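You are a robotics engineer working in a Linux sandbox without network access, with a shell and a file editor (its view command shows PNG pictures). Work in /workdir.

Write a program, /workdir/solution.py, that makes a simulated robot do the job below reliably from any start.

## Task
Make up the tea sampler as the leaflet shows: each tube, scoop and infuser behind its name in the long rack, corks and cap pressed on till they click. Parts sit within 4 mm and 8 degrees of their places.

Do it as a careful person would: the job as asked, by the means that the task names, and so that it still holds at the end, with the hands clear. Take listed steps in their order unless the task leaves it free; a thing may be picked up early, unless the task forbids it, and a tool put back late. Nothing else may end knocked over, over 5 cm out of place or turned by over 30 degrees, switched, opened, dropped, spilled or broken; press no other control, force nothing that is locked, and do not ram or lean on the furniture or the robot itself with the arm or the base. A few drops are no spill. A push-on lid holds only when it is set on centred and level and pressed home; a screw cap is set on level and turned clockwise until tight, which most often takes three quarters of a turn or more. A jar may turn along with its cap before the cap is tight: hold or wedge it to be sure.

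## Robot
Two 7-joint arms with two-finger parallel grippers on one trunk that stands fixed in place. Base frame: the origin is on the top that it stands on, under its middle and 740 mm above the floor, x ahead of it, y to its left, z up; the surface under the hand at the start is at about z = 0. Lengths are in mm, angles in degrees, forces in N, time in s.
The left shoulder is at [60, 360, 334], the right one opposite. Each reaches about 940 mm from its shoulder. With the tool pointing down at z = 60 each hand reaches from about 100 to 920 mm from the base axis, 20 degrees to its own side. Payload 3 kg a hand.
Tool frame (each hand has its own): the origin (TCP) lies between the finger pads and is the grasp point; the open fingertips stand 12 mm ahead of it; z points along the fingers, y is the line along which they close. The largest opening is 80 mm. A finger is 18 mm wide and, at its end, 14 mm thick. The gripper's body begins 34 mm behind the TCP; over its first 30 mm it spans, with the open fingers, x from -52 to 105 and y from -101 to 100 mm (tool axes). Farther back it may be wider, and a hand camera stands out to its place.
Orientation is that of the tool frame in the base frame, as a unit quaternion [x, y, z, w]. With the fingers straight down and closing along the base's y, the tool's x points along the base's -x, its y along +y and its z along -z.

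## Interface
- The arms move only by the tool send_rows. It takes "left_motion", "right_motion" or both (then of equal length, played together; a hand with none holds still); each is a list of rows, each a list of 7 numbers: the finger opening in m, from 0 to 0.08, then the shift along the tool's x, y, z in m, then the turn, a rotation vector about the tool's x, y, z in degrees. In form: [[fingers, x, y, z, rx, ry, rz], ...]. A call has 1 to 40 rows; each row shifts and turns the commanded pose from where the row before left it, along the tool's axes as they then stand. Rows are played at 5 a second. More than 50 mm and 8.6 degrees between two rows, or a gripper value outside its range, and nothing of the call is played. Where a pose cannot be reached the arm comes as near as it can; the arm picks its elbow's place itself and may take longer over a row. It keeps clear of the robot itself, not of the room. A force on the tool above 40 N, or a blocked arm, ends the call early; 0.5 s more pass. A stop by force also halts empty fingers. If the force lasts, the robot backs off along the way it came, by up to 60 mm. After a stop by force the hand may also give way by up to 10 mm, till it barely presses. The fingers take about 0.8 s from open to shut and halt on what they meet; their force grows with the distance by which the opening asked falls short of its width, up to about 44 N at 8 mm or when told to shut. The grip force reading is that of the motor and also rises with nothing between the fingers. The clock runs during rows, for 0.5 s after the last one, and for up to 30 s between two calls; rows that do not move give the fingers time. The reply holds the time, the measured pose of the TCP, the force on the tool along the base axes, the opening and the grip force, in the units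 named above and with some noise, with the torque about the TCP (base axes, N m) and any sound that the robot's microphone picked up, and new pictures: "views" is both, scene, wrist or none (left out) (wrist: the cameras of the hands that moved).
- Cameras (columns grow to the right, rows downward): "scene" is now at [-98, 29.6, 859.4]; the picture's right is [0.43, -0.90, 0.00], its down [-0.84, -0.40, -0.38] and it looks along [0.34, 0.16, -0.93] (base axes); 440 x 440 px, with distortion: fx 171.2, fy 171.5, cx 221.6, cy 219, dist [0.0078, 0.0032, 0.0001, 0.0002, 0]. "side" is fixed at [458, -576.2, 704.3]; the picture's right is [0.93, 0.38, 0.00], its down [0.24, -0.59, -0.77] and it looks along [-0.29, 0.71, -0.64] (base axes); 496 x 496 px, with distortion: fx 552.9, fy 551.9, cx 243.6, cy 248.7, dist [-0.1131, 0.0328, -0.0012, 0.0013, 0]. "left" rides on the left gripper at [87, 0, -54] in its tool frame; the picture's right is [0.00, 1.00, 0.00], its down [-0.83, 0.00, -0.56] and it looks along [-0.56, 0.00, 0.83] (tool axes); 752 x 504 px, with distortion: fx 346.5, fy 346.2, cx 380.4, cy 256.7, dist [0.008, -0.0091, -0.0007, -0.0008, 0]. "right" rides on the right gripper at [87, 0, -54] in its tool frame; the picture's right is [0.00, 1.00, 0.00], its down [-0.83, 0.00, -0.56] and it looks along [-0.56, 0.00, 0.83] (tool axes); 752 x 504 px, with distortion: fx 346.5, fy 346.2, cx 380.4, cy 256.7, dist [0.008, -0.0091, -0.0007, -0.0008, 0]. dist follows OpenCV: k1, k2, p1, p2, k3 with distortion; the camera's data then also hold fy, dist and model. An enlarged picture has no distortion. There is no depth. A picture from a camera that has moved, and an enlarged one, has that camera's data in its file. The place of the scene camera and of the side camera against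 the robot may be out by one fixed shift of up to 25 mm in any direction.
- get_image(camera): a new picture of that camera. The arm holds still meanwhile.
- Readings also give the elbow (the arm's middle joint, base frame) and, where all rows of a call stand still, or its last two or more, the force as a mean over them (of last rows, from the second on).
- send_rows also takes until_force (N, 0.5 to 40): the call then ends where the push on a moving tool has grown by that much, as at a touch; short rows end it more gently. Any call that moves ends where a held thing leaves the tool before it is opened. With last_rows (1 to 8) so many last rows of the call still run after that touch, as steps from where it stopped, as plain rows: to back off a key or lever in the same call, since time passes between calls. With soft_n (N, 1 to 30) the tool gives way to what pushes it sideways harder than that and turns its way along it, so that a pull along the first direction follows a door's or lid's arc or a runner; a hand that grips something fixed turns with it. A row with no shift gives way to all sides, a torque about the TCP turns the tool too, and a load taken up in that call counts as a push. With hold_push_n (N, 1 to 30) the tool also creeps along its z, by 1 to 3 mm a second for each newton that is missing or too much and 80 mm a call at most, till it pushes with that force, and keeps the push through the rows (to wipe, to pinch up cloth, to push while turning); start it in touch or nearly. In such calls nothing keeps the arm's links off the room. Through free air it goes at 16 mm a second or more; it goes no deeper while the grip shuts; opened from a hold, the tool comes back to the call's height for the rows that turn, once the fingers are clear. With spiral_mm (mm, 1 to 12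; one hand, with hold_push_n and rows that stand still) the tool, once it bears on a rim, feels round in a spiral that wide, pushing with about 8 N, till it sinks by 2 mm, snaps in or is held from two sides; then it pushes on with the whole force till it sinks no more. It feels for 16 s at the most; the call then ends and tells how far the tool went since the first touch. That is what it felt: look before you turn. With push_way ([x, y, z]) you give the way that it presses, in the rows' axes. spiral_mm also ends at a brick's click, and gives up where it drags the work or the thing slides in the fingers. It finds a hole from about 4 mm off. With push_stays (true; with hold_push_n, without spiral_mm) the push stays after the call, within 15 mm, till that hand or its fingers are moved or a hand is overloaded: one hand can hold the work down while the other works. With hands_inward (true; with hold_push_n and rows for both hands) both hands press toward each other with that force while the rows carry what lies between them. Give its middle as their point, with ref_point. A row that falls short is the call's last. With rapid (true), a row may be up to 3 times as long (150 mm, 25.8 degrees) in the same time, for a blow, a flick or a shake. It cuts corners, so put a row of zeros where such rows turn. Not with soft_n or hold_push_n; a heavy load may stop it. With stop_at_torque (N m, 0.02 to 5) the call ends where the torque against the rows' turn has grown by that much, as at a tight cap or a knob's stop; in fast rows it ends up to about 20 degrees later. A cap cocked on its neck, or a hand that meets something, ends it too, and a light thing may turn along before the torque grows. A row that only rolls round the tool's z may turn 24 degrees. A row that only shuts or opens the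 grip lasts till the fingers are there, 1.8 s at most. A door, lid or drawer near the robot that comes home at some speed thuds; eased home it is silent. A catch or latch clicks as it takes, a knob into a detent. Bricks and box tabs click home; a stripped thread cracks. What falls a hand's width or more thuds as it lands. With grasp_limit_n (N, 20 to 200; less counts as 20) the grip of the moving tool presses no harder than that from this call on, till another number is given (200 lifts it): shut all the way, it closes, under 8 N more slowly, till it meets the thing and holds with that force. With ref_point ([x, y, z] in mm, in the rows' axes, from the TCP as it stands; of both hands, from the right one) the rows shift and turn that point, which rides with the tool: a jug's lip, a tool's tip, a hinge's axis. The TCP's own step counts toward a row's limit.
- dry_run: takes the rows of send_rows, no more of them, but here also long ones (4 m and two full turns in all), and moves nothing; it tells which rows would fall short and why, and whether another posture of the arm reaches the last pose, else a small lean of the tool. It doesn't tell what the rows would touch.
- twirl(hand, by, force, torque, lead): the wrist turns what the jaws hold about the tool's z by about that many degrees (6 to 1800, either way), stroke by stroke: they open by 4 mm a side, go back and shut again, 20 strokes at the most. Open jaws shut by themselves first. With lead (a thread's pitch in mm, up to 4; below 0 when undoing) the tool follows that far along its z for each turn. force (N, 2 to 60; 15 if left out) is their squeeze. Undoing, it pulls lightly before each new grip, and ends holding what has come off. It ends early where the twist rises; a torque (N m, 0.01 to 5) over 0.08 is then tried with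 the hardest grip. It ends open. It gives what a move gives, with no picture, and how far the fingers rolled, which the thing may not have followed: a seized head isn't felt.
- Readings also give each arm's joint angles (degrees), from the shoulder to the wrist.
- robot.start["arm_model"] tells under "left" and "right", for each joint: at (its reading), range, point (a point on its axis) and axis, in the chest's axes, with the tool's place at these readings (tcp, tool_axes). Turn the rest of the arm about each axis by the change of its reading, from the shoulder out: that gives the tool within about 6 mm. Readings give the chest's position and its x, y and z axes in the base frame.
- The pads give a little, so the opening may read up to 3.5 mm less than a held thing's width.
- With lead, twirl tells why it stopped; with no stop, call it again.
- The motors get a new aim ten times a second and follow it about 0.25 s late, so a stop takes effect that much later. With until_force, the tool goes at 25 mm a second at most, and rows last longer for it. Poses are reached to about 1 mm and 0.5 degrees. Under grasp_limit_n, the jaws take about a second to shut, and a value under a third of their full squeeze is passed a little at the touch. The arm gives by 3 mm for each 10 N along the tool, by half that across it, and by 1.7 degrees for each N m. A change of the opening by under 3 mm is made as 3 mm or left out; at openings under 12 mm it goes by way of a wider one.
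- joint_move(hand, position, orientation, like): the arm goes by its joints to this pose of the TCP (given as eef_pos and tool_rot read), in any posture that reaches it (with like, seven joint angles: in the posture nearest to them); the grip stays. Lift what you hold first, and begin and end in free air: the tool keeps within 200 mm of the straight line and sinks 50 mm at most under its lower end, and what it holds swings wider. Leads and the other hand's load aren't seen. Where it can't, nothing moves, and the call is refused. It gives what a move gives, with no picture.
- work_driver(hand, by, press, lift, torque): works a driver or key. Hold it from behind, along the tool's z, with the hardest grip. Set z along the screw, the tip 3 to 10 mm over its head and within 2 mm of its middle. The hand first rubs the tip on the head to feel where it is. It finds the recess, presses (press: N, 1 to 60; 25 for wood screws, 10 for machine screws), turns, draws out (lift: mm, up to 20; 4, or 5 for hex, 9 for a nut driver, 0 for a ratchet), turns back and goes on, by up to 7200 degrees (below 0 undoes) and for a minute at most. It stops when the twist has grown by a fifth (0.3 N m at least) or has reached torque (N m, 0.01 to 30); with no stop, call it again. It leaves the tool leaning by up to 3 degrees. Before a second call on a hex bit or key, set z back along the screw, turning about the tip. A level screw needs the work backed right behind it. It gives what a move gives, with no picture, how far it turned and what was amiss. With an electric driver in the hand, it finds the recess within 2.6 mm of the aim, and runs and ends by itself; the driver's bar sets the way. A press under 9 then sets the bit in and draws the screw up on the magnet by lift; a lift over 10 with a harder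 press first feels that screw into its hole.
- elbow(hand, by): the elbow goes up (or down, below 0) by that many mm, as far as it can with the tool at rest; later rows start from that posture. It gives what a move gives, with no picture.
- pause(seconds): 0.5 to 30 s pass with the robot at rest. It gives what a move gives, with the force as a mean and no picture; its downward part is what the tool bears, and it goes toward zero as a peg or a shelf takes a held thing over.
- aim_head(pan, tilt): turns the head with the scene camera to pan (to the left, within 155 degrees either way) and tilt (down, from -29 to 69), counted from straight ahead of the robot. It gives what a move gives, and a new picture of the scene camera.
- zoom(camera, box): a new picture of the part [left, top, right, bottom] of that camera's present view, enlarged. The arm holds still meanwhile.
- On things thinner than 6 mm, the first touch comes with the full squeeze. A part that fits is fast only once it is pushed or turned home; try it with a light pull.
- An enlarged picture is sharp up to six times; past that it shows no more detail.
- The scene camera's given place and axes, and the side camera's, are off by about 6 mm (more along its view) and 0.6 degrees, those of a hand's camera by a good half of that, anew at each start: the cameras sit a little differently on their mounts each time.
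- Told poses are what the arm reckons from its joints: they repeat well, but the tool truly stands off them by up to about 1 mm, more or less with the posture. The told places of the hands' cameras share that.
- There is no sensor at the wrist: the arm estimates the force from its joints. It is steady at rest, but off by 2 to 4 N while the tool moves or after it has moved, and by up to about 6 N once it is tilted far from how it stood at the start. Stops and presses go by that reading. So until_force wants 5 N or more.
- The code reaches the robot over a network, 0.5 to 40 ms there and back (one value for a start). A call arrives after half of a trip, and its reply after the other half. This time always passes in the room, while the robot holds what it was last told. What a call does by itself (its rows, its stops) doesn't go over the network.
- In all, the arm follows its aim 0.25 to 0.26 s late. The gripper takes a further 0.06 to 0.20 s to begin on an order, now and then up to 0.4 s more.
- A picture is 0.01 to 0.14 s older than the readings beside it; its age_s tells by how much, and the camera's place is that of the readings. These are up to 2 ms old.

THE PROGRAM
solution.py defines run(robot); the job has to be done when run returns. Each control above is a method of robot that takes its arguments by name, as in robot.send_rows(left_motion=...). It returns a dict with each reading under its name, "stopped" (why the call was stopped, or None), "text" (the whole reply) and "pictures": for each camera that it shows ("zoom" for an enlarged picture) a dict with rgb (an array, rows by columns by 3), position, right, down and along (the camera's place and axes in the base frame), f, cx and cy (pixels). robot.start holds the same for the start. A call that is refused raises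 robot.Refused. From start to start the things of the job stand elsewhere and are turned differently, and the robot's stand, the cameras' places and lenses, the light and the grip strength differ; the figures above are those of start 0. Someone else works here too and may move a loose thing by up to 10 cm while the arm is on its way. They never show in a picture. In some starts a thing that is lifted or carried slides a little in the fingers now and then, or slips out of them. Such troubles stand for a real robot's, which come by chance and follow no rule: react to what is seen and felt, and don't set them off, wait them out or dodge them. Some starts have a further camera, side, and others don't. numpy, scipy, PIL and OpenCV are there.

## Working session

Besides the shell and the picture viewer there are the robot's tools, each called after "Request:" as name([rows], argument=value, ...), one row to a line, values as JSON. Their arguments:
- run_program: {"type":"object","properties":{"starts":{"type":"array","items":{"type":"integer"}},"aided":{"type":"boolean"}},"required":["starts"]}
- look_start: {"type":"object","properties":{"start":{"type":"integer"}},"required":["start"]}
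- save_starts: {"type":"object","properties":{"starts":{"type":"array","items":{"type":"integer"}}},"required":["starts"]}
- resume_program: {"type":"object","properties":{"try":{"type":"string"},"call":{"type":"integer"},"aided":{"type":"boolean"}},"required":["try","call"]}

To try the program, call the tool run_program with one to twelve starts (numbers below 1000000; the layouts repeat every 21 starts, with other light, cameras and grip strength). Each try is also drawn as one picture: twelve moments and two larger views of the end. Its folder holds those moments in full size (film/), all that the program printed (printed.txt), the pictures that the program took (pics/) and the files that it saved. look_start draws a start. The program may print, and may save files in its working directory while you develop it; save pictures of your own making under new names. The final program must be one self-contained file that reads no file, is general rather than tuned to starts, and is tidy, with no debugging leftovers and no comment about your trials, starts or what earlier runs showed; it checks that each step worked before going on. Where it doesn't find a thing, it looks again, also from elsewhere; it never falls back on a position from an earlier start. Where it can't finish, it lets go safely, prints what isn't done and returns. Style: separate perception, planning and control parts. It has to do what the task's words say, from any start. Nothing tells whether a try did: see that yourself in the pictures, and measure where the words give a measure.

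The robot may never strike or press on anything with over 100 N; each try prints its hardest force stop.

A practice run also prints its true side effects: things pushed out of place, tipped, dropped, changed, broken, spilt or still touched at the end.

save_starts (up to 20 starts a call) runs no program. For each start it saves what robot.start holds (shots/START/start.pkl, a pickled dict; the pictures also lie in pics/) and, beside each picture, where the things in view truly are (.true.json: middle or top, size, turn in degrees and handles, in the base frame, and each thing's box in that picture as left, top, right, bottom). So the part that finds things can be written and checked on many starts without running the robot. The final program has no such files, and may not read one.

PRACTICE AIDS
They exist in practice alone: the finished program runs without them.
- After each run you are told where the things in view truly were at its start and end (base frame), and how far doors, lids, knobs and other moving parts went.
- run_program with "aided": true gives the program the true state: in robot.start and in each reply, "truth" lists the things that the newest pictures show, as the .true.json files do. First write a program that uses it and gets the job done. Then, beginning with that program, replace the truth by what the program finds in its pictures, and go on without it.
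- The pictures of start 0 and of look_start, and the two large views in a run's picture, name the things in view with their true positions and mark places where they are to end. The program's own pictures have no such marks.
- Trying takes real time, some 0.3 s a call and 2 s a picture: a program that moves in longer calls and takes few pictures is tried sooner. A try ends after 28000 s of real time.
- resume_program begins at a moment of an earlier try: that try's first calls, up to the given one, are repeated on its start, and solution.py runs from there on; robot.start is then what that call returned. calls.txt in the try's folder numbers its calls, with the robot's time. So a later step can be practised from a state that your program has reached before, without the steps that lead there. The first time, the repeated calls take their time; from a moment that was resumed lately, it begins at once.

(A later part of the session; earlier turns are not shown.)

```bash
cd /workdir; cat dev/src/60_skills.py
```

```text
TOUCH = 7.0  # N: a guarded move ends at this push
SEEN, GLIMPSED = 0.45, 0.35  # shares of an outline that tell where a thing is, and that it is there
# Where a hole is felt for, one after the other: along and across the jaws.
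FEEL = sorted((np.array([1.7 * (i + j % 2 / 2), 1.6 * j]) for i in range(-7, 8) for j in range(-6, 7)),
              key=lambda offset: norm(offset * [1, 1.2]))[:100]


class Worker:
    """Moves the arms about the scene, and takes and sets parts."""

    def __init__(self, rig, scene):
        self.rig, self.scene = rig, scene
        self.rng = np.random.default_rng(0)
        self.held = None  # the part in a hand, how it is held, and the stance in which it was taken
        self.way_back = None  # for a hand that is down among the things: the hand, a clear height, and its hover

    # ------------------------------------------------------------ travelling and looking

    def space(self, hand, load=None):
        return Space(hand, self.rig.joints(other_hand(hand)), self.scene.airspace(), load)

    def step_to(self, space, joints):
        """One leg of a route, by a joint move or else straight. True if it ends in about this posture."""
        rig, hand = self.rig, space.hand
        pose = tool_pose(hand, joints)
        if not rig.swing(hand, joints):
            if space.comfort(follow(hand, rig.joints(hand), *pose))[0] > 0 and rig.reaches(hand, *pose):
                self.move(hand, *pose, step=30.0)
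        return np.abs(rig.joints(hand) - joints).max() < 20 and norm(rig.pose(hand)[0] - pose[0]) < 10

    def travel(self, hand, goals, load=None):
        """Goes to the first of these postures to which a way is found. False if there is none."""
        space = self.space(hand, load)
        for attempt, goal in enumerate((goals * 6)[:6]):
            path = space.route(self.rig.joints(hand), goal, self.rng, attempt >= 3, 25.0 - 2.5 * attempt)
            note("route", hand, path and len(path))
            if path and all(self.step_to(space, joints) for joints in path):
                return True
        return False

    def raise_hands(self):
        """Takes both hands up and away from the wall, to where no leaflet can be."""
        for hand in HANDS:
            x, y, _ = self.rig.pose(hand)[0]
            self.rig.line(hand, np.array([min(x, 500), y, 380]))

    def park(self, hand):
        if np.abs(self.rig.joints(hand) - PARK).max() > 15 and not self.travel(hand, [PARK]):
            raise Setback(f"the {hand} arm finds no way back")

    def look_at(self, hand, target, distance, slant, yaw):
        """A list of the view of this target, empty if the hand gets to no such vantage."""
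        self.park(other_hand(hand))
        goals = vantages(self.space(hand), self.rig.joints(hand), target, distance, slant, yaw)
        return [self.rig.look(hand, opening=80.0)] if self.travel(hand, goals) else []

    def sight_part(self, part, view, reach, screens):
        """How much of the part's outline shows near its place in this view. Corrects the place if that is enough."""
        place, support = locate([view], part.kind, part.place, screens, reach)
        note("see", part.name, (place.foot - part.place.foot).round(1), round(support, 2))
        if support > SEEN:
            part.place = replace(place, foot=at_height(place.foot, part.place.foot[2]))
        return support

    def sight_target(self, part, target, view, screens):
        """The target as this view shows it, and how much of its outline shows."""
        scene, host = self.scene, self.scene.at(target.hole)
        if part.kind.plug:
            known = host.place.foot
            support = self.sight_part(host, view, 5.0, screens + scene.screens(host))
            way = view.position - known - BAND_HIGH * UP
            if abs(way[2]) < 0.3 * norm(way):  # a level view tells the bearing but not the range
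                way = at_height(way, 0) / norm(way[:2])
                host.place = replace(host.place, foot=host.place.foot - (host.place.foot - known) @ way * way)
            return replace(target, foot=at_height(host.place.foot, target.foot[2])), support
        pose, support = locate_rack([view], scene, target.hole, screens + scene.screens(part))
        note("rack", (pose - scene.rack).round(1), round(support, 2))
        if support > SEEN:
            scene.move_rack(pose)
        return scene.seat(target.hole), support

    def views_of(self, target, distance, slant, yaws):
        """Views of the target, one after the other, each by the nearer hand or else by the other one."""
        near = HANDS[int(target[1] < 0)]
        for yaw in yaws:
            aim = target, distance, slant, yaw
            yield from self.look_at(near, *aim) or self.look_at(other_hand(near), *aim)

    def is_gone(self, part):
        """Whether there are views of the part's place from elsewhere, and none of them shows it."""
        looked = False
        for view in self.views_of(part.middle, 280, 22, (0, 70, -70)):
            if self.sight_part(part, view, 6.0, self.scene.screens(part)) > GLIMPSED:
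                return False
            looked = True
        return looked

    def sight_lean(self, part):
        """How a part leans in its hole, about x and y; zero if that doesn't show. Takes note if the scoop has spun."""
        place = part.place
        views = list(self.views_of(place.foot + part.kind.opaque * UP, 200, 35, (place.yaw + 155, place.yaw + 205)))
        swing, support = attitude(views, part.kind, place) if views else (None, 0.0)
        note("attitude", views and swing.round(1), round(support, 2))
        if support < SEEN:
            return np.zeros(2)
        if part.kind is SCOOP and abs(swing[2]) > 3.5:
            part.place = replace(place, yaw=place.yaw + swing[2])
        return swing[:2]

    # ------------------------------------------------------------ going down and up

    def move(self, hand, position=None, axes=None, **options):
        if not self.rig.line(hand, position, axes, **options):
            raise Setback(self.rig.fault)

    def bar(self, hand, tcp, axes, setback):
        """Gives up a pose for good."""
        self.scene.barred.append((hand, tcp, axes))
        raise setback

    def check_reach(self, hand, tcp, axes):
        if not self.rig.reaches(hand, tcp, axes):
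            self.bar(hand, tcp, axes, Rethink(OUT_OF_REACH))

    def hover(self, hold, stance, place, load=None):
        if not self.travel(hold.hand, [stance.hover], load):
            self.bar(hold.hand, *hold.pose(place, stance.turn), Rethink("no way there"))

    def draw_near(self, hand, stance, tcp, axes):
        """From the stance's hover to where the hand takes its last look over this pose."""
        self.check_reach(hand, tcp + stance.look * UP, axes)
        self.way_back = hand, tcp[2] + stance.look, stance.hover
        self.move(hand, tcp + stance.look * UP, axes, step=20.0)

    def lift(self):
        """Straight up to where the hand took its last look, edging away from the foot of an arm if the robot balks."""
        rig, (hand, height, _) = self.rig, self.way_back
        for _ in range(3):
            tcp = rig.aim[hand][0]
            if rig.line(hand, at_height(tcp, max(tcp[2], height)), step=15.0):
                return
            if rig.fault != OUT_OF_REACH:
                raise Setback(rig.fault)
            rig.line(hand, rig.aim[hand][0] + 2.0 * off_shoulder(tcp))
        raise Setback(f"the {hand} hand can't be lifted")

    def return_to_hover(self):
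        (hand, _, hover), self.way_back = self.way_back, None
        self.move(hand, *tool_pose(hand, hover), step=25.0)

    def rise(self):
        self.lift()
        self.return_to_hover()

    # ------------------------------------------------------------ taking

    def holding(self):
        return bool(self.held) and self.rig.width(self.held[1].hand) > 8

    def check_hold(self):
        if not self.holding():
            raise Setback("the part has slipped out")

    def check_lie(self, stopper, views, screens):
        """Takes note if a stopper stands or lies otherwise than was thought."""
        place, support = settle_stopper(views, stopper.kind, stopper.middle, screens, stopper.place)
        note("lie", round(support, 2), place.tilt, round(place.yaw))
        if support > 0.6 and not (place.tilt == stopper.place.tilt and place.points_like(stopper.place)):
            stopper.place = place
            raise Rethink(f"the {stopper.name} lies otherwise")

    def approach(self, part, hold, stance):
        """Brings the open hand close over the part, and corrects the part's place by what the camera sees."""
        rig, hand, screens = self.rig, hold.hand, self.scene.screens(part)
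        self.hover(hold, stance, part.place)
        views = [rig.look(hand, opening=hold.opening)]
        first = self.sight_part(part, views[0], 6.0, screens)
        self.draw_near(hand, stance, *hold.pose(part.place, stance.turn))
        views.append(rig.look(hand))
        last = self.sight_part(part, views[1], 3.5, screens)
        if stance.sight > 0.4:
            if part.kind.plug:
                self.check_lie(part, views, screens)
            there = last >= SEEN if part.kind.plug else max(first, last) >= GLIMPSED
            if not there:
                self.bar(hand, *hold.pose(part.place, stance.turn), Setback(f"the {part.name} is not where it was"))

    def shut_on(self, part, hold, tcp, axes):
        """Comes down the last bit to this pose, and shuts the fingers on the part."""
        rig, hand = self.rig, hold.hand
        if not rig.line(hand, tcp, step=5.0, until_force=TOUCH) and norm(rig.pose(hand)[0] - tcp) > 2.5:
            self.bar(hand, tcp, axes, Setback(f"something is in the way to the {part.name}"))
        shut = rig.line(hand, opening=0.0, rest=1)
        note("grip", rig.width(hand), (rig.pose(hand)[0] - tcp).round(1), rig.force(hand), rig.reading[f"{hand}_finger_force"])
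        if not shut or not hold.fits(rig.width(hand)):
            self.move(hand, opening=hold.opening, rest=3)
            raise Setback(f"the fingers missed the {part.name}")

    def grip(self, part, hold, stance):
        self.approach(part, hold, stance)
        tcp, axes = hold.pose(part.place, stance.turn)
        self.move(hold.hand, tcp + 32 * UP, axes, step=12.0)
        self.check_reach(hold.hand, tcp, axes)
        self.shut_on(part, hold, tcp, axes)

    def take(self, part, hold, stance):
        self.grip(part, hold, stance)
        self.held = part, hold, stance
        self.rise()
        self.check_hold()

    def drag(self, tool, carry):
        """Draws a stand along the table by the tool that stands in it."""
        rig, hand = self.rig, carry.hold.hand
        self.park(other_hand(hand))
        shift = carry.target.foot - tool.place.foot
        self.grip(tool, carry.hold, carry.pick)
        start = rig.aim[hand][0]
        rig.line(hand, start + shift, step=3.0, until_force=10.0)
        note("drag", (rig.pose(hand)[0] - start).round(1), rig.force(hand))
        shift *= np.clip(((rig.pose(hand)[0] - start) @ shift / norm(shift) - 2.0) / norm(shift), 0, 1)
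        rig.line(hand, start + shift, step=3.0)  # back a little, till the tool stands upright
        self.scene.draw_stand(tool, shift)
        self.move(hand, opening=carry.hold.opening, rest=2)
        self.lift()
        self.sight_part(tool, rig.look(hand), 5.0, self.scene.screens(tool))
        self.return_to_hover()

    # ------------------------------------------------------------ setting

    def bring(self, part, hold, stance, target):
        """Carries the held part over the target and lines it up. Gives the target as it was seen."""
        rig, hand, supports = self.rig, hold.hand, []
        self.hover(hold, stance, target, hold.load())
        self.check_hold()
        for last in (False, True):
            tcp, axes = hold.pose(target, stance.turn)
            if last:
                self.draw_near(hand, stance, tcp, axes)
                self.check_reach(hand, tcp, axes)
            if target.hole and (last or norm(rig.pose(hand)[0] - tcp - stance.look * UP) > 20):
                view = rig.look(hand)
                target, support = self.sight_target(part, target, view, [hold.body(view.tcp, view.tool_axes)])
                supports.append(support)
        self.check_hold()
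        if supports and max(supports) < GLIMPSED and stance.sight > 0.6:
            self.bar(hand, tcp, axes, Setback(f"the place for the {part.name} is not where it was"))
        return target

    def feel_in(self, hand, depth, tcp, axes):
        """Lowers the held part till it is well under a rim `depth` over its goal, feeling about for the hole.

        Gives the spot where it went in, or None if a stopper meets another one there.
        """
        rig, touches = self.rig, []
        aside = np.array([np.cross(axes[:, 1], UP), axes[:, 1]])
        above = min(rig.pose(hand)[0][2] - tcp[2], depth + 28)
        for offset in FEEL:
            spot = tcp + offset @ aside
            self.move(hand, spot + above * UP, axes, step=12.0)
            rig.line(hand, spot + 0.5 * UP, step=3.0, until_force=TOUCH)
            self.check_hold()
            height = rig.pose(hand)[0][2] - tcp[2]
            note("feel", tuple(offset.round(1).tolist()), (rig.pose(hand)[0] - tcp).round(1), rig.force(hand))
            rim = np.median(touches or [depth])  # higher than it should be if the part has slid in the fingers
            if not depth or height < max(0.6 * depth, rim - 0.6 * depth):
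                return spot
            if height > depth + 11 and self.held[0].kind.plug:
                return None
            touches.append(height)
            above = max(height, rim, depth) + 6
            self.move(hand, spot + above * UP)
        raise Setback("the part doesn't go in")

    def press(self, hand, home, limit):
        """Pushes straight down towards the spot `home`, ever harder up to `limit` N, till a click is heard."""
        rig = self.rig
        aim = at_height(home, rig.pose(hand)[0][2] - 3)
        while not rig.clicked and aim[2] > home[2] - 30:
            aim = aim - 1.5 * UP
            free = rig.line(hand, aim, step=2.0, rest=1)
            off = rig.pose(hand)[0] - home
            note("press", round(home[2] - aim[2]), off.round(1), rig.force(hand), rig.reading.get("heard"))
            if not free or rig.force(hand)[2] > limit or off[2] < -6:
                break
            aim = aim - 0.7 * at_height(off, 0)  # the arm gives sideways too
        rig.line(hand, at_height(home, rig.pose(hand)[0][2]))

    def press_from_above(self, hand, stopper):
        """Presses a stopper with the shut fingertips. Gives how high over its seat it stays."""
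        tcp, axes = self.rig.aim[hand]
        tip = finger_parts(0)[0] * [1, 0, 1] @ axes.T
        home = stopper.place.foot + stopper.kind.height * UP - tip[tip[:, 2] < tip[:, 2].min() + 1].mean(0)
        self.move(hand, at_height(tcp, home[2] + 18), step=12.0)
        self.move(hand, home + 18 * UP, opening=0.0, rest=5)
        self.rig.line(hand, home, step=2.0, until_force=TOUCH)
        self.press(hand, home, 31.0)
        return self.rig.pose(hand)[0][2] - home[2]

    def press_home(self, stopper, hold, tcp):
        """Presses the stopper between the fingers into its seat and lets go of it. False if none is felt there."""
        self.press(hold.hand, tcp, 25.0)
        self.move(hold.hand, opening=hold.opening, rest=2)
        self.held = None
        proud = 0.0 if self.rig.clicked else self.press_from_above(hold.hand, stopper)
        note("proud", round(proud, 1), self.rig.clicked)
        stopper.flaw = None if self.rig.clicked else "sits askew" if proud > 2.0 else "has not been heard to click"
        return self.rig.clicked or proud > -5.0

    def set_down(self, part, hold, stance, target):
        rig, hand, taken = self.rig, hold.hand, self.held[2]
        target = self.bring(part, hold, stance, target)
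        tcp, axes = hold.pose(target, stance.turn)
        rig.clicked, to_press = False, bool(part.kind.plug and target.hole)
        tcp = self.feel_in(hand, target.depth, tcp - hold.skew(taken.turn) * axes[:, 1], axes)
        if tcp is None:
            if to_press:  # one that slipped out has landed there
                self.scene.parts.append(Part(part.name, target, "sits askew"))
            raise Setback(f"the place for the {part.name} is taken")
        part.place = replace(target, yaw=target.yaw + stance.turn - taken.turn) if part.kind is SCOOP else target
        if to_press:
            there = self.press_home(part, hold, tcp)
            self.lift()
        else:
            self.move(hand, opening=hold.opening, rest=2)
            self.held = None
            self.lift()
            there = self.sight_part(part, rig.look(hand), 5.0, self.scene.screens(part)) > SEEN
        self.return_to_hover()
        if not there and (to_press or self.is_gone(part)):
            self.lose(part)

    def lose(self, part):
        """A stopper is sought anew on the table; any other part is tried again where it should be."""
        if part.kind.plug:
            self.scene.parts.remove(part)
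        raise Setback(f"the {part.name} is not where it was put")

    def carry(self, part, carry):
        self.park(other_hand(carry.hold.hand))
        part.flaw = "may be out of true"
        self.take(part, carry.hold, carry.pick)
        self.set_down(part, carry.hold, carry.put, carry.target)
        if not part.kind.plug:
            part.flaw = None

    # ------------------------------------------------------------ setting straight

    def reach_over(self, hold, stance, place):
        """Brings the open hand close over a place. Gives its pose down there."""
        self.park(other_hand(hold.hand))
        self.hover(hold, stance, place)
        self.move(hold.hand, opening=hold.opening)
        self.draw_near(hold.hand, stance, *hold.pose(place, stance.turn))
        return hold.pose(place, stance.turn)

    def reseat(self, stopper, hold, stance):
        """Shuts the fingers on a stopper where it sits, which sets it straight along the jaws, and presses it home."""
        rig, hand = self.rig, hold.hand
        tcp, _ = self.reach_over(hold, stance, stopper.place)
        rig.line(hand, tcp + 3 * UP, step=4.0, until_force=TOUCH)
        rig.clicked, there = False, True
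        if rig.pose(hand)[0][2] < tcp[2] + 9:
            rig.line(hand, opening=0.0, rest=1)
            note("regrip", rig.width(hand), (rig.pose(hand)[0] - tcp).round(1), rig.force(hand))
            there = self.press_home(stopper, hold, tcp)
        self.rise()
        if not there:
            self.lose(stopper)

    def steer(self, part, steering):
        """Takes a part as it stands in its hole, and swings it to its place there."""
        rig, hold, hand, place = self.rig, steering.hold, steering.hold.hand, steering.place
        tcp, axes = self.reach_over(hold, steering.stance, place)
        over, start = (place.swung(steering.swing, tcp + height * UP, axes) for height in (36, 0))
        self.check_reach(hand, *start)
        self.move(hand, *over, step=12.0)
        self.shut_on(part, hold, *start)
        rig.line(hand, tcp, axes, step=4.0, rest=1)
        note("steered", rig.fault, rig.width(hand), (rig.pose(hand)[0] - tcp).round(1), rig.force(hand))
        part.place = replace(place, yaw=place.yaw + turn_of(rig.aim[hand][1] @ axes.T)[2])
        self.move(hand, opening=hold.opening, rest=3)
        self.rise()

    # ------------------------------------------------------------ after a setback

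    def clear_hands(self):
        """The hand goes back up, and what it still holds goes back to where it came from."""
        if self.way_back:
            self.rise()
        if self.holding():
            part, hold, stance = self.held
            self.set_down(part, hold, stance, part.place)
        self.held = None

    def let_go(self):
        """Lowers what a hand still holds till it rests on something, opens the fingers and lifts the hand."""
        if self.holding():
            rig, hand = self.rig, self.held[1].hand
            tcp = rig.pose(hand)[0]
            rig.line(hand, at_height(tcp, 15.0), step=6.0, until_force=TOUCH)
            rig.line(hand, opening=self.held[1].opening, rest=3)
            rig.line(hand, tcp, step=15.0)
        self.held = None

    def withdraw(self):
        """Empties the hands, come what may, and takes the arms out of the way."""
        with suppress(Setback):
            self.clear_hands()
        self.let_go()
        with suppress(Setback):
            self.clear_hands()
            for hand in HANDS:
                self.park(hand)
```

```bash
cd /workdir; cat dev/data.py | sed -n 1,80p; cat dev/replay.py; sed -n 1,80p dev/src/20_find.py
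```

```text
import pickle, glob, os, json, cv2, numpy as np
def shots(run):
    """yield (index, tag, camera, picture dict, last readings)"""
    log=pickle.load(open(run+'/log.pkl','rb'))
    files=sorted(glob.glob(run+'/pics/*.png')); byn={}
    metas=[(f,json.load(open(f[:-4]+'.json'))) for f in files]
    last=None; k=0; out=[]
    for i,(n,a,r,t) in enumerate(log):
        if 'left_eef_pos' in r: last=r
        for cam,p in r['pics'].items():
            for j,(f,m) in enumerate(metas):
                if f.endswith('_'+cam+'.png') and np.allclose(m['position'],p['position']) and m.get('age_s')==p.get('age_s') and m['f']==p['f'] and m['cx']==p['cx']:
                    metas.pop(j); pic=dict(p); pic['file']=f
                    out.append((i,t,a.get('camera',cam),pic,last)); break
    return out
def withrgb(p):
    p=dict(p); p['rgb']=cv2.imread(p['file'])[:,:,::-1].copy(); return p
def truth(run):
    log=pickle.load(open(run+'/log.pkl','rb')); return log[0][2].get('truth')
def src(*names):
    return ''.join(open(f).read() for f in sorted(glob.glob('/workdir/dev/src/*.py')) if not names or any(os.path.basename(f).startswith(n) for n in names))
def views(G,run,hand,tags=None,mount=np.zeros(6)):
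    out=[]
    for i,t,c,p,r in shots(run):
        if c==hand and (tags is None or t in tags):
            v=G['View'](withrgb(p),np.array(r[c+'_eef_pos']),r[c+'_width'],mount); v.index=i; v.tag=t; v.file=p['file']; v.r=r; out.append(v)
    return out
def draw(view,outlines,centre=None,half=60,size=400,gain=1.0):
    uv=[view.project(o.points if hasattr(o,'points') else o) for o in outlines]
    c=np.concatenate(uv).mean(0) if centre is None else view.project(centre)
    s=size/(2*half); M=np.array([[s,0,size/2-s*c[0]],[0,s,size/2-s*c[1]]])
    im=cv2.warpAffine(np.clip(view.rgb*gain,0,255).astype(np.uint8)[:,:,::-1].copy(),M,(size,size),flags=cv2.INTER_CUBIC)
    for k,U in enumerate(uv):
        for u in U: cv2.circle(im,tuple(np.round(((u-c)*s+size/2)*4).astype(int).tolist()),5,[(0,255,0),(255,0,255),(255,255,0)][k%3],-1,cv2.LINE_AA,2)
    return im
def survey(G,n,tags=('survey',)):
    M=pickle.load(open('/workdir/dev/m13.pkl','rb'))[n]; run='/workdir/runs/%s_start%d'%('013' if n<33 else '014',n)
    return [v for h in ('left','right') for v in views(G,run,h,tags,M[h])],truth(run),M['pose']
def mounts(run):
    import re
    t=open(run+'/notes.txt').read(); m=re.findall(r'calibrated \[([^\]]*)\]',t); return {h:np.array(x.replace(',',' ').split(),float)[:6] for h,x in zip(('right','left'),m)}
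def view_at(G,run,*calls):
    M=mounts(run); out={}
    for i,t,c,p,r in shots(run):
        if i in calls and c in M:
            v=G['View'](withrgb(p),np.array(r[c+'_eef_pos']),r[c+'_width'],M[c]); v.index=i; v.r=r; v.hand=c; out[i]=v
    return [out[i] for i in calls]
"""replay RUN NCALLS: feeds logged replies to the current source, reports memory by stage"""
import sys,time,resource,tracemalloc; sys.path.insert(0,'dev')
from data import *
G={}; exec(src(),G); G['note']=lambda *a: print('  ',*a) if '-n' in sys.argv else None
run,N=sys.argv[1],int(sys.argv[2]); log=pickle.load(open(run+'/log.pkl','rb')); pics={}
for i,t,c,p,r in shots(run): pics.setdefault(i,{})[c]=p
print('base',rss())
class Done(Exception): pass
class R:
    class Refused(Exception): pass
    i=0
    def reply(s):
        r=dict(log[s.i][2]); r['pictures']={c:withrgb(p) for c,p in pics.get(s.i,{}).items()}; return r
    def __getattr__(s,name):
        def call(**k):
            s.i+=1
            if s.i>N or log[s.i][0]!=name: print('end at',s.i,name); raise Done
            if 'refused' in log[s.i][2]: raise s.Refused()
            return s.reply()
        return call
r=R(); r.start=r.reply()
def watch(name):
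    f=G[name]
    def g(*a,**k):
        tracemalloc.reset_peak(); t=time.process_time(); b=tracemalloc.get_traced_memory()[0]
        try: return f(*a,**k)
        finally: print(name,'held',b>>20,'peak',tracemalloc.get_traced_memory()[1]>>20,'rss',rss(),'maxrss',resource.getrusage(0).ru_maxrss//1024,'cpu %.1f'%(time.process_time()-t))
    G[name]=g
tracemalloc.start()
for n in 'find_rack calibrate Ground find_leaflets read_stands read_stoppers'.split(): watch(n)
job=G['Job'](r)
try: job.run()
except Done: pass
print('rss',rss(),'maxrss',resource.getrusage(0).ru_maxrss//1024,'held/peak',[x>>20 for x in tracemalloc.get_traced_memory()])
for p in job.scene.parts: print(p.name[:4],p.place.foot.round(2)[:2],end=' ')
# ======================================================================== perception: finding things on the table

TABLE = np.array([[-110.0, -800.0], [650.0, 830.0]])  # the corners of the area that is searched
# Tints and shades count against the table's.
TEA_TINTS = {"mint": (-0.35, -0.20), "rose": (0.25, 0.45), "chamomile": (-0.05, -0.27), "lavender": (-0.05, 0.72),
             "marigold": (0.30, -0.49), "cornflower": (-0.38, 0.84), "rosehip": (0.63, 0.15), "cinnamon": (0.16, 0.06)}
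PATCH, PATCH_HEIGHT = np.array([[-40.0, -40], [40.5, 40.5]]), 13.0  # the plan in which a stopper's colours are read
SHADES = {"table": ((-0.15, 0.0, 0.0), (0.24, 0.035, 0.045)),  # brightness and tint: their mean and spread
          "stained wood": ((-0.72, 0.125, 0.06), (0.32, 0.045, 0.1)),
          "bare cork": ((-0.03, -0.01, 0.16), (0.24, 0.035, 0.06)),
          "rubber": ((-0.95, -0.14, 0.30), (0.33, 0.055, 0.09))}


def stamp(shape, yaw, pitch, reach):
    """The pattern `shape(x, y)` turned by yaw, as a kernel for plans."""
    spots = grid_of(np.array([[-reach] * 2, [reach + 1] * 2], float), pitch) @ turn_z(yaw)[:2, :2]
    return shape(spots[..., 0], spots[..., 1]).astype(np.float32)


def peaks(score, grid, floor, apart):
    """The cells of the local maxima above `floor`, best first."""
    size = 2 * int(apart / (grid[1, 0, 0] - grid[0, 0, 0])) + 1
    found = []
    for cell in sorted(map(tuple, np.argwhere((score > floor) & (score == ndimage.maximum_filter(score, size)))),
                       key=lambda cell: -score[cell]):
        if all(norm(grid[cell] - grid[other]) > apart for other in found):
            found.append(cell)
    return found


class Ground:
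    """Where the table is bare, and where it is white; whatever else lies on it counts as a low obstacle."""
    PITCH, HEIGHT = 2.5, 40.0

    def __init__(self, views):
        self.grid = grid_of(TABLE, self.PITCH)
        plans = [view.plan(self.grid, 0.0) for view in views]
        white = sum(shown & (colours.min(2) > 0.55 * (colours.max(2) + 30)) for colours, shown in plans)
        self.white = white / np.maximum(sum(shown for _, shown in plans), 1)
        self.bare, self.known = np.zeros((2,) + self.white.shape, bool)
        self.update(views, [])

    def update(self, views, blocks):
        """Takes in more views, and known things: what lies close round those is their shadow, not an obstacle."""
        for view in views:
            colours, shown = view.plan(self.grid, 0.0)
            self.bare |= shown & (norm(tint(colours) - view.wood) < 0.08)
        for block in blocks:
            self.known |= block.distance(np.pad(self.grid, ((0, 0), (0, 0), (0, 1)), constant_values=6.0)) < 22
        free = ndimage.binary_closing(self.bare) | self.known
        self.room = self.PITCH * ndimage.distance_transform_edt(np.pad(free, 1))[1:-1, 1:-1]

    def distance(self, points):
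        cells = np.round((points[..., :2] - TABLE[0]) / self.PITCH).astype(int).clip(0, np.array(self.bare.shape) - 1)
        return np.hypot(self.room[cells[..., 0], cells[..., 1]], np.maximum(points[..., 2] - self.HEIGHT, 0))


def find_leaflets(ground):
    """A block for each leaflet: an A3 sheet that leans back at 60 degrees from a white edge on the table."""
    def strip(at, low, high):
        return lambda x, y: ((np.abs(x - at) < 12) & (np.abs(y) >= low) & (np.abs(y) < high)) / (24 * 420 / pitch ** 2)

    pitch, yaws = 2 * ground.PITCH, np.arange(-40.0, 41, 2)
    grid, white, bare = (plan[::2, ::2].astype(np.float32) for plan in (ground.grid, ground.white, ground.bare))
    scores = []
    for yaw in yaws:
        paper, beside, ahead, table = (
            cv2.filter2D(plan, -1, stamp(shape, yaw, pitch, 260), borderType=cv2.BORDER_REPLICATE)
            for plan, shape in ((white, strip(14, 0, 210)), (white, strip(14, 210, 250)),
                                (white, strip(-14, 0, 210)), (bare, strip(-14, 0, 210))))
        scores.append((paper - ahead - beside) * (table > 0.6))
    blocks = []
    for cell in peaks(np.max(scores, 0), grid, 0.55, 300):
        axes = turn_z(yaws[np.argmax(scores, 0)[cell]]) @ turn_by([0, 30, 0])
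        blocks.append(Block(at_height(grid[cell], 0) + axes @ [70, 0, 100], (75, 213, 200), axes))
    return blocks


def find_rack(views, pitch=4.0):
    """Pose (x, y, yaw) of the rack, a dark bar with a row of darker holes, or None. Its x points to the infuser."""
```

```bash
cd /workdir; cat dev/src/45_plan.py
```

```text
# ======================================================================== planning: carrying a part

PARK = np.array([0.0, -45, 0, 80, 0, 70, 0])  # upright, out of the other arm's way
TRAVEL_HEIGHT = 150.0  # of the lowest point of a hand and its load
LOOK_HEIGHTS = (50.0, 28.0, 10.0)  # from how far over its goal a hand may take its last look
LEANS = (0, 15, -15, 30, -30, 10, -10, 20, -20, 25, -25, 5, -5, 35, -35, 40, -40, 45, -45, 50, -50, 55, -55, 60, -60)
RIGHTING_LEANS = (60, 75, 90, -75, 50, 70, 80, 45, 55, 65, 85, 40, -70, -80, -90, 100, -100, 110, -110)
FLIPPING_LEANS = (135, -160, 130, -155)  # for a stopper that stands on its head: it is first laid on its side
SHORT_OF_LEVEL = 22.0  # by this angle it then tips over by itself
# How far back and up from its usual grip a part is taken. In a tight spot the fingertips will do, or even its very top.
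USUAL, TIP_HOLDS, TOP_HOLDS = (0, 0), [(4, 3), (8, -3), (8, 3)], {"cork": (4, 9), "cap": (4, 9), "scoop": (0, 9)}
WAYS_UP = ((0, 0), (9, 0), (0, 50), (18, 0), (9, 90), (27, 0))  # tilt and shift away from the near shoulder
GOOD, FAIR, WEAK = 0.5, 0.25, 0.15  # a mark that needs no bettering, one that will do, and that of a last resort
STAND_SHIFT = 38.0  # how far a stand may be drawn back from a stopper that it hems in


class Hold:
    """How a hand holds a part that it takes at `place`.

    The lean counts from the vertical or, if the hand is `righting` a toppled part by a quarter turn, from the
    part's axis.
    """

    def __init__(self, hand, kind, place, lean, righting=False, tip=USUAL):
        self.hand, self.kind, self.lean, self.righting, self.tip = hand, kind, lean, righting, tip
        self.key, self.last_resort = (hand, lean, righting, tip), tip in TOP_HOLDS.values()
        self.askew, self.flipping = place.tilt > 0 and not righting, place.tilt == 180 and righting
        self.opening = 2 * kind.radius + 11 + 8 * self.askew
        self.fingers = np.concatenate(finger_parts(self.opening))
        self.guards = np.concatenate([guard_balls(self.opening), guard_balls(2 * kind.radius)])
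        self.up = tool_axes(0, lean)[2]
        self.grip = 0.6 * kind.height if self.askew else kind.grip - 12 - (finger_parts(0)[0] @ self.up).min()
        upward = self.axes(place, self.turns(place).flat[0])[2]
        lowest = (place.foot + self.grip * place.axes[:, 2])[2] + (self.fingers @ upward).min()
        self.shift = max(3.5 - lowest, 0) * upward  # of the TCP off the part's axis, to keep the fingers off the table
        self.shift += np.array([-tip[0] * np.sign(lean), 0, tip[1]]) @ tool_axes(0, lean)

    def turns(self, place):
        """The turns against the part with which the hand may stand at this place, in groups of near ones."""
        if place.lying and self.righting:
            return np.array([[180.0 * (self.lean < 0)]])
        if self.kind is SCOOP:
            return np.arange(-180, 180, 7.5)[:, None]
        return np.arange(-180.0, 180, 15)[:, None] + [0, 3, -3, 6, -6]

    def firmness(self, turn):
        """A mark for the grip, which is weak on a stopper's very edge, or with a pad on the scoop's cut-away side."""
        if self.kind is SCOOP:
            marks = [1, 0, 0, 0] if self.last_resort else [1, GOOD, WEAK, 0]
            return np.interp(90 - abs(90 - abs(turn)), [22.5, 30, 60, 75], marks)
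        return WEAK if self.last_resort else 1.0

    def axes(self, place, turn):
        tilt = place.tilt * self.righting + SHORT_OF_LEVEL * (self.flipping and place.lying)
        return replace(place, tilt=tilt).axes @ tool_axes(turn, self.lean)

    def tcp(self, place, axes):
        return place.foot + self.grip * place.axes[:, 2] + axes @ self.shift

    def pose(self, place, turn):
        axes = self.axes(place, turn)
        return self.tcp(place, axes), axes

    def fits(self, width):
        """Whether shut fingers this far apart have the part as they should."""
        slack = 8.0 if self.askew else 2.0
        return -slack - 3 < width - 2 * self.kind.radius < slack

    def skew(self, turn):
        """How far the part's foot stands off along the tool's y: a pad on its cut-away side holds the scoop aslant."""
        return 4.5 * np.sin(np.radians(turn)) ** 3 * (self.kind is SCOOP)

    def body(self, tcp, axes):
        """The held part as a block, with the tool at this pose."""
        middle = (self.kind.height / 2 - self.grip) * self.up - self.shift
        return Block(tcp + axes @ middle, (3, 3, self.kind.height / 2 - self.kind.radius + 5),
                     axes @ tool_axes(0, self.lean).T, self.kind.radius - 2)

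    def load(self):
        kind = self.kind
        centres = (np.linspace(kind.radius, kind.height - kind.radius, 4) - self.grip)[:, None] * self.up - self.shift
        return Load(np.c_[centres, np.full(4, kind.radius)], self.up, 20.0 if kind is TUBE else 180.0)


@dataclass
class Stance:
    """How a hand stands at a place: its turn, its posture there, and the one over it where its travel ends."""
    turn: float
    posture: np.ndarray
    hover: np.ndarray
    look: float  # from this height it takes its last look and comes straight down
    sight: float  # how much that look shows
    mark: float


@dataclass
class Carry:
    """One hand's way to take a part to `target`."""
    hold: Hold
    target: Place
    pick: Stance
    put: Stance
    merit: float

    @property
    def mark(self):
        return min(self.pick.mark, self.put.mark)


@dataclass
class Steering:
    """One hand's way to bring a part, without lifting it, to `place` in the hole where it stands swung by `swing`."""
    hold: Hold
    stance: Stance
    place: Place
    swing: np.ndarray
    mark: float


class Planner:
    """Plans how one part gets from where it is to another place, the arms being at `joints`."""

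    def __init__(self, scene, part, joints):
        self.scene, self.part, self.joints = scene, part, joints
        self.solids, self.screens = scene.solids(part), scene.screens(part)
        self.known = {}
        self.keep_facing = False  # whether the part has to arrive facing like its target

    def room(self, hold, tcp, axes):
        """For each of these poses 1 if the hand has ample room there, 0 or less if it has none."""
        near = [block for block in self.solids + ROBOT_BLOCKS if block.distance(tcp[0] + 40 * UP) < 160]
        fingers, body = (points @ axes.swapaxes(1, 2) + tcp[:, None] for points in (hold.fingers, HAND_BODY))
        close = [block for block in near if block.distance(tcp[0]) < 80] + [TOP]
        balls = hold.guards[:, :3] @ axes.swapaxes(1, 2) + tcp[:, None]
        marks = [np.ones(len(tcp)), (least_distance(fingers, close) - 1.5) / 3.5,
                 np.interp(least_distance(body, near + [TOP, self.scene.ground]), [-15, -2, 3, 7], [-4, 0, 0.1, 1]),
                 *(((zone.distance(balls) - hold.guards[:, 3]).min(1) + 1) / 9 for zone in ZONES[hold.hand])]
        marks += [(norm(turn_of(axes @ its_axes.T)) + norm((tcp - its_tcp)[:, :2]) - 10) / 30
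                  for hand, its_tcp, its_axes in self.scene.barred if hand == hold.hand]
        return np.min(marks, 0)

    def sight(self, hold, place, tcp, axes, loaded, look):
        """How much the camera sees, from `look` mm higher, of what the hand is making for."""
        kind, screens = self.part.kind, self.screens
        eye = tcp + look * UP + axes @ CAMERA_PLACE
        if loaded and not place.hole:
            return 1.0
        if loaded:
            host = self.scene.at(place.hole) if kind.plug else None
            screens = self.scene.screens(host or self.part) + [hold.body(tcp + look * UP, axes)]
            kind, place = (host.kind, host.place) if host else (None, place)
        if kind is TUBE and norm((eye - place.foot)[:2]) < 35:
            return 0.0
        outline = (kind.outline((eye - place.foot) @ place.axes) if kind
                   else Outline.circle(place.depth * UP, HOLES[place.hole][1]))
        if not outline.lighter.any():
            return 0.0
        points = outline.placed(place.foot, place.axes).points[::2]
        local = (points - eye) @ axes @ CAMERA_AXES
        screens = [block for block in screens if block.distance((eye + points[0]) / 2) < 150]
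        in_field = (np.abs(local[:, :2]) < [1.0, 0.66] * local[:, 2:]).all(1)
        return np.mean(in_field & in_sight(eye, points, screens + [TOP]))

    def stances(self, hold, place, loaded):
        """The usable stances at this place, for taking the part or, if `loaded`, for bringing it."""
        key = hold.key, place, loaded
            self.known[key] = [stance for turns in hold.turns(place)
                               for stance in self.stances_near(hold, place, loaded, turns)]

    def stances_near(self, hold, place, loaded, turns):
        """The stances with the roomiest of these turns."""
        all_axes = np.array([hold.axes(place, turn) for turn in turns])
        tcps = hold.tcp(place, all_axes)
        rooms = self.room(hold, tcps[:1], all_axes[:1])
        if rooms[0] < -3 or not len(postures(hold.hand, tcps[0], all_axes[0])):
            return []
        if rooms[0] < 1:
            rooms = self.room(hold, tcps, all_axes)
        turn, tcp, axes, room = (values[rooms.argmax()] for values in (turns, tcps, all_axes, rooms))
        space = Space(hold.hand, PARK, self.solids)
        low = postures(hold.hand, tcp, axes) if room > 0 else []
        comfort = space.comfort(low[None], hand_too=False) if len(low) else np.zeros(0)
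        low = [low[i] for i in np.argsort(-comfort)[:24] if comfort[i] > 0]
        if not low:
            return []
        ceiling = min(room, comfort.max(), 1.0 if loaded else hold.firmness(turn))
        looks, found = np.add(LOOK_HEIGHTS, place.depth) if loaded else LOOK_HEIGHTS[:1], []
        for look in looks:
            sight = self.sight(hold, place, tcp, axes, loaded, look)
            limit = min(ceiling, 0.2 + 0.8 * sight)
            if sight > 0.4 or look == looks[-1]:
                if max([0] + [stance.mark + 0.05 for stance in found]) < min(limit, FAIR):
                    found += [Stance(turn, posture, hover, look, sight, mark)
                              for posture, hover, mark in self.rises(hold, space, low, look, limit)]
        return found

    def rises(self, hold, space, low, look, limit):
        """For postures with one tool pose: each with its hover and a mark, going straight up by `look` and then on."""
        tcp, axes = tool_pose(hold.hand, low[0])
        near = follow(hold.hand, low, tcp + look * UP, axes, step=40.0)
        marks = np.minimum(space.comfort(np.concatenate([[low], near]), hand_too=False), limit)
        for top, top_axes, leeway in self.ways_up(hold, tcp + look * UP, axes) if marks.max() > 0 else []:
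            path = follow(hold.hand, near[-1], top, top_axes, step=40.0)
            risen = np.minimum(space.comfort(path, hand_too=False), np.minimum(marks, leeway))
            yield from (entry for entry in zip(low, path[-1], risen) if entry[2] > 0)
            if risen.max() >= min(marks.max(), GOOD):
                return

    def ways_up(self, hold, tcp, axes):
        """Hover poses over this pose, each with a mark for the way there: straight up, or off the near shoulder."""
        load = hold.load()
        centres, radii = load.balls[:, :3], load.balls[:, 3]
        away = off_shoulder(tcp - WRIST_TO_TCP * axes[:, 2])
        for tilt, shift in WAYS_UP:
            if tilt > load.tilt:
                continue
            turn = tilt * np.cross(UP, away)
            upward = (turn_by(turn) @ axes)[2]
            lowest = tcp[2] + np.r_[HAND_BODY @ upward, hold.fingers @ upward, centres @ upward - radii].min()
            shares = np.array([0.15, 0.3, 0.5, 0.75, 1.0])
            tcps = tcp + shares[:, None] * (max(TRAVEL_HEIGHT - lowest, 0) * UP + shift * away)
            all_axes = turn_by(shares[:, None] * turn) @ axes
            leeway = 1.0
            if tilt or shift:
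                carried = least_distance(centres @ all_axes.swapaxes(1, 2) + tcps[:, None], self.solids + ROBOT_BLOCKS)
                leeway = min(self.room(hold, tcps, all_axes).min(), (carried.min() - hold.kind.radius - 3) / 5, 0.6)
            if leeway > 0:
                yield tcps[-1], all_axes[-1], leeway

    def carry(self, hold, origin, target, floor):
        """The best carry with this hold and a mark over `floor`, or None."""
        ends = {(origin, False): [], (target, True): []}
        for end in sorted(ends, key=lambda end: (hold.key, *end) not in self.known):
            ends[end] = [stance for stance in self.stances(hold, *end) if stance.mark > floor]
            if not ends[end]:
                return None
        picks, puts = ends.values()
        (mark_a, turn_a, hover_a), (mark_b, turn_b, hover_b) = (
            [np.array([getattr(stance, name) for stance in stances]) for name in ("mark", "turn", "hover")]
            for stances in (picks, puts))
        merit = (np.minimum(np.minimum(mark_a[:, None], mark_b), 0.7) + 0.1 * (mark_a[:, None] + mark_b)
                 - joint_distance(hover_a[:, None], hover_b) / 1500 - abs(hold.lean) / 300 - hold.tip[0] / 60
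                 - joint_distance(hover_a, self.joints[hold.hand])[:, None] / 2000)
        twist = np.abs(wrap(turn_a[:, None] - turn_b))
        if hold.askew or self.keep_facing:
            merit = np.where(twist > 3, -np.inf, merit - twist / 30)
        if self.part.kind is SCOOP:
            merit += np.array([[0.4 * hold.firmness(pick.turn) + 0.1 * pick.sight] for pick in picks]) - twist / 300
        a, b = np.unravel_index(merit.argmax(), merit.shape)
        return Carry(hold, target, picks[a], puts[b], merit[a, b]) if np.isfinite(merit[a, b]) else None

    def direct(self, origin, target, floor=0.0):
        """The best carry by either hand with a mark over `floor`, or None."""
        best, turn = None, origin.tilt - target.tilt
        for holds in self.holds(origin, turn > 0, not (self.part.kind.plug and target.hole)) if turn < 180 else []:
            if max(best.mark if best else 0, floor) >= (WEAK if holds[0].last_resort else GOOD):
                break
            for carry in filter(None, (self.carry(hold, origin, target, floor) for hold in holds)):
                if not best or carry.merit > best.merit:
                    best = carry
        return best

    def holds(self, place, righting, tips_too):
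        """Pairs of holds, one for each hand, the plainest first."""
        tips = [USUAL]
        if tips_too and not place.tilt and self.part.name in TOP_HOLDS:
            tips += (TIP_HOLDS if self.part.kind.plug else []) + [TOP_HOLDS[self.part.name]]
        for tip in tips:
            for lean in (RIGHTING_LEANS if place.lying else FLIPPING_LEANS) if righting else LEANS:
                yield [Hold(hand, self.part.kind, place, lean, righting, tip) for hand in HANDS]

    def ease(self):
        """The mark, up to GOOD, of the best way to take the part where it is."""
        best = 0.0
        for holds in self.holds(self.part.place, False, True):
            if best >= (WEAK if holds[0].last_resort else GOOD):
                break
            for hold in holds:
                best = max([best] + [stance.mark for stance in self.stances(hold, self.part.place, False)])
        return min(best, GOOD)

    def regrip(self, bearing):
        """The hold and stance in which the jaws close on the part most nearly along this bearing, or None."""
        place = self.part.place
        options = [(hold, stance) for holds in itertools.islice(self.holds(place, False, False), 5)
                   for hold in holds for stance in self.stances(hold, place, False)]
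        return max(options, default=None, key=lambda pair: min(pair[1].mark, GOOD) - abs(pair[0].lean) / 200
                   + abs(np.sin(np.radians(place.yaw + pair[1].turn - bearing))))

    def steerings(self, hold, place, swing):
        """The ways to bring the part to this place with this hold, from where it stands swung against it."""
        space = Space(hold.hand, PARK, self.solids)
        for turn, group in itertools.groupby(self.stances(hold, place, True), key=lambda stance: stance.turn):
            stances = list(group)
            poses = [place.swung(share * swing, *hold.pose(place, turn)) for share in (0.25, 0.5, 0.75, 1.0)]
            room = self.room(hold, *map(np.array, zip(*poses))).min()
            path = follow(hold.hand, [stance.posture for stance in stances], *poses[-1])
            for stance, comfort in zip(stances, space.comfort(path, hand_too=False)):
                yield Steering(hold, stance, place, swing, min(stance.mark, comfort, room))

    def steering(self, origin, swing):
        """The best way to undo this swing of the part in its hole or, if that is much easier, a share of its spin."""
        def merit(option):
            return (min(option.mark, 0.7) + 0.1 * option.hold.firmness(option.stance.turn)
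                    - joint_distance(option.stance.hover, self.joints[option.hold.hand]) / 2000)

        best, floor = None, 0.0
        for share in [share for share in (1.0, 0.5, 0.25) if share == 1 or share * abs(swing[2]) > 12]:
            place = replace(origin, yaw=origin.yaw - share * swing[2])
            for holds in self.holds(place, False, False):
                if floor >= GOOD:
                    return best
                better = [option for hold in holds for option in self.steerings(hold, place, swing * [1, 1, share])
                          if option.mark > floor]
                if better:
                    best = max(better, key=merit)
                    floor = best.mark + 0.05
            floor += 0.2 * bool(best)
        return best

    def stopovers(self, target):
        """Places where the part can be set down to be taken anew, those that both hands reach best first."""
        scene, part = self.scene, self.part
        if part.kind is TUBE:
            places = [scene.seat(hole) for hole in TEAS if hole != target.hole and not scene.at(hole)]
            return sorted(places, key=lambda place: abs(place.foot[1]))[:4]
        if part.kind.plug:
            spots = free_spots(scene, self.solids)[:3]
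            if part.place.tilt:
                return [on_table(part.kind, spot, 90, yaw) for spot in spots for yaw in (0, 90, 180, 270)]
            return [Place(spot) for spot in spots]
        return []

    def plan(self, target):
        """The carry that takes the part to the target or, if that is much easier, to a stopover; or None."""
        best = self.direct(self.part.place, target)
        if best and self.part.kind is SCOOP:  # it is carried in a firm grip only if it can be turned in the rack
            spin = wrap(best.put.turn - best.pick.turn)
            if self.steering(replace(target, yaw=target.yaw + spin), spin * UP):
                return best
            self.keep_facing = True
            return self.direct(self.part.place, target) or best
        to_beat = best.mark + 0.15 if best else 0.0
        for stopover in self.stopovers(target):
            if to_beat >= GOOD:
                break
            second = self.direct(stopover, target, to_beat)
            first = second and self.direct(self.part.place, stopover, to_beat)
            if first:
                best, to_beat = first, min(first.mark, second.mark) + 0.1
        if self.part.place.tilt == 180:
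            for spot in free_spots(self.scene, self.solids)[:3]:
                best = best or self.direct(self.part.place, on_table(self.part.kind, spot, 180))
        return best


def free_spots(scene, solids):
    """Spots on the bare table before the robot, well apart, those with most room around them first."""
    grid = grid_of(np.array([[180.0, -260], [480, 260]]), 10.0)
    spots = np.concatenate([grid, np.full(grid.shape[:2] + (1,), 30.0)], -1)
    room = np.min([block.distance(spots) for block in solids if block is not TOP], 0)
    room = np.minimum(room, scene.ground.distance(spots) + 15)
    score = np.where(room > 40, np.minimum(room, 110) - np.abs(grid[..., 1]) / 10, 0)
    return [at_height(grid[cell], 0) for cell in peaks(score, grid, 0, 50)]


def candidates(scene, name, hole):
    """The parts of this name that may go to the hole; of corks first the one that leaves all with short ways."""
    parts = [part for part in scene.named(name) if not (part.kind.plug and part.place.hole)]
    if len(parts) < 2:
        return parts
    holes = [tea for tea in TEAS if not scene.at(tea, stopper=True)]
    cost = np.array([[norm(part.middle - scene.seat(other).foot) ** 2 for other in holes] for part in parts])
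    allotted = {parts[i]: holes[j] for i, j in zip(*linear_sum_assignment(cost))}
    return sorted(parts, key=lambda part: (allotted.get(part) != hole, norm(part.middle - scene.seat(hole).foot)))


def early_carry(scene, stopper, joints):
    """The carry that brings a stopper into the open, if the filled rack would make it harder to take; else None."""
    filled, earlier = copy.copy(scene), TEAS + TOOLS if stopper.name == "cap" else TEAS
    filled.parts = [Part(part.name, scene.seat(part.name)) if part.name in earlier else part for part in scene.parts]
    late = Planner(filled, stopper, joints).ease()
    if late >= GOOD:
        return None
    planner, best = Planner(scene, stopper, joints), None
    for place in planner.stopovers(None):
        best = planner.direct(stopper.place, place, 0.05 + (best.mark if best else late)) or best
    return best


def clearing_drag(scene, stopper, joints):
    """The tool by which to draw its stand back from a stopper that it hems in, and the carry that does so; or None."""
    ease = Planner(scene, stopper, joints).ease()
    for tool in scene.named("scoop") + scene.named("infuser") if ease < WEAK else []:
        if tool.place.hole or scene.stand_of(tool) in scene.drawn:
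            continue
        after = copy.deepcopy(scene)
        twin = after.parts[scene.parts.index(tool)]
        stand = after.stands[scene.stand_of(tool)]
        after.draw_stand(twin, STAND_SHIFT * stand.axes[:, 0])
        depth, width, _ = stand.half
        edge = skin((depth - STAND_SHIFT, depth), (-width, width), (8, 9), 8) @ stand.axes.T
        others = [block for block in after.solids(twin)[1:] if block is not stand] + [scene.ground]
        if least_distance(edge + stand.centre, others) > 3:
            planner = Planner(after, after.parts[scene.parts.index(stopper)], joints)
            carry = planner.ease() > ease + 0.1 and Planner(scene, tool, joints).direct(tool.place, twin.place)
            if carry:
                return tool, carry
    return None
```

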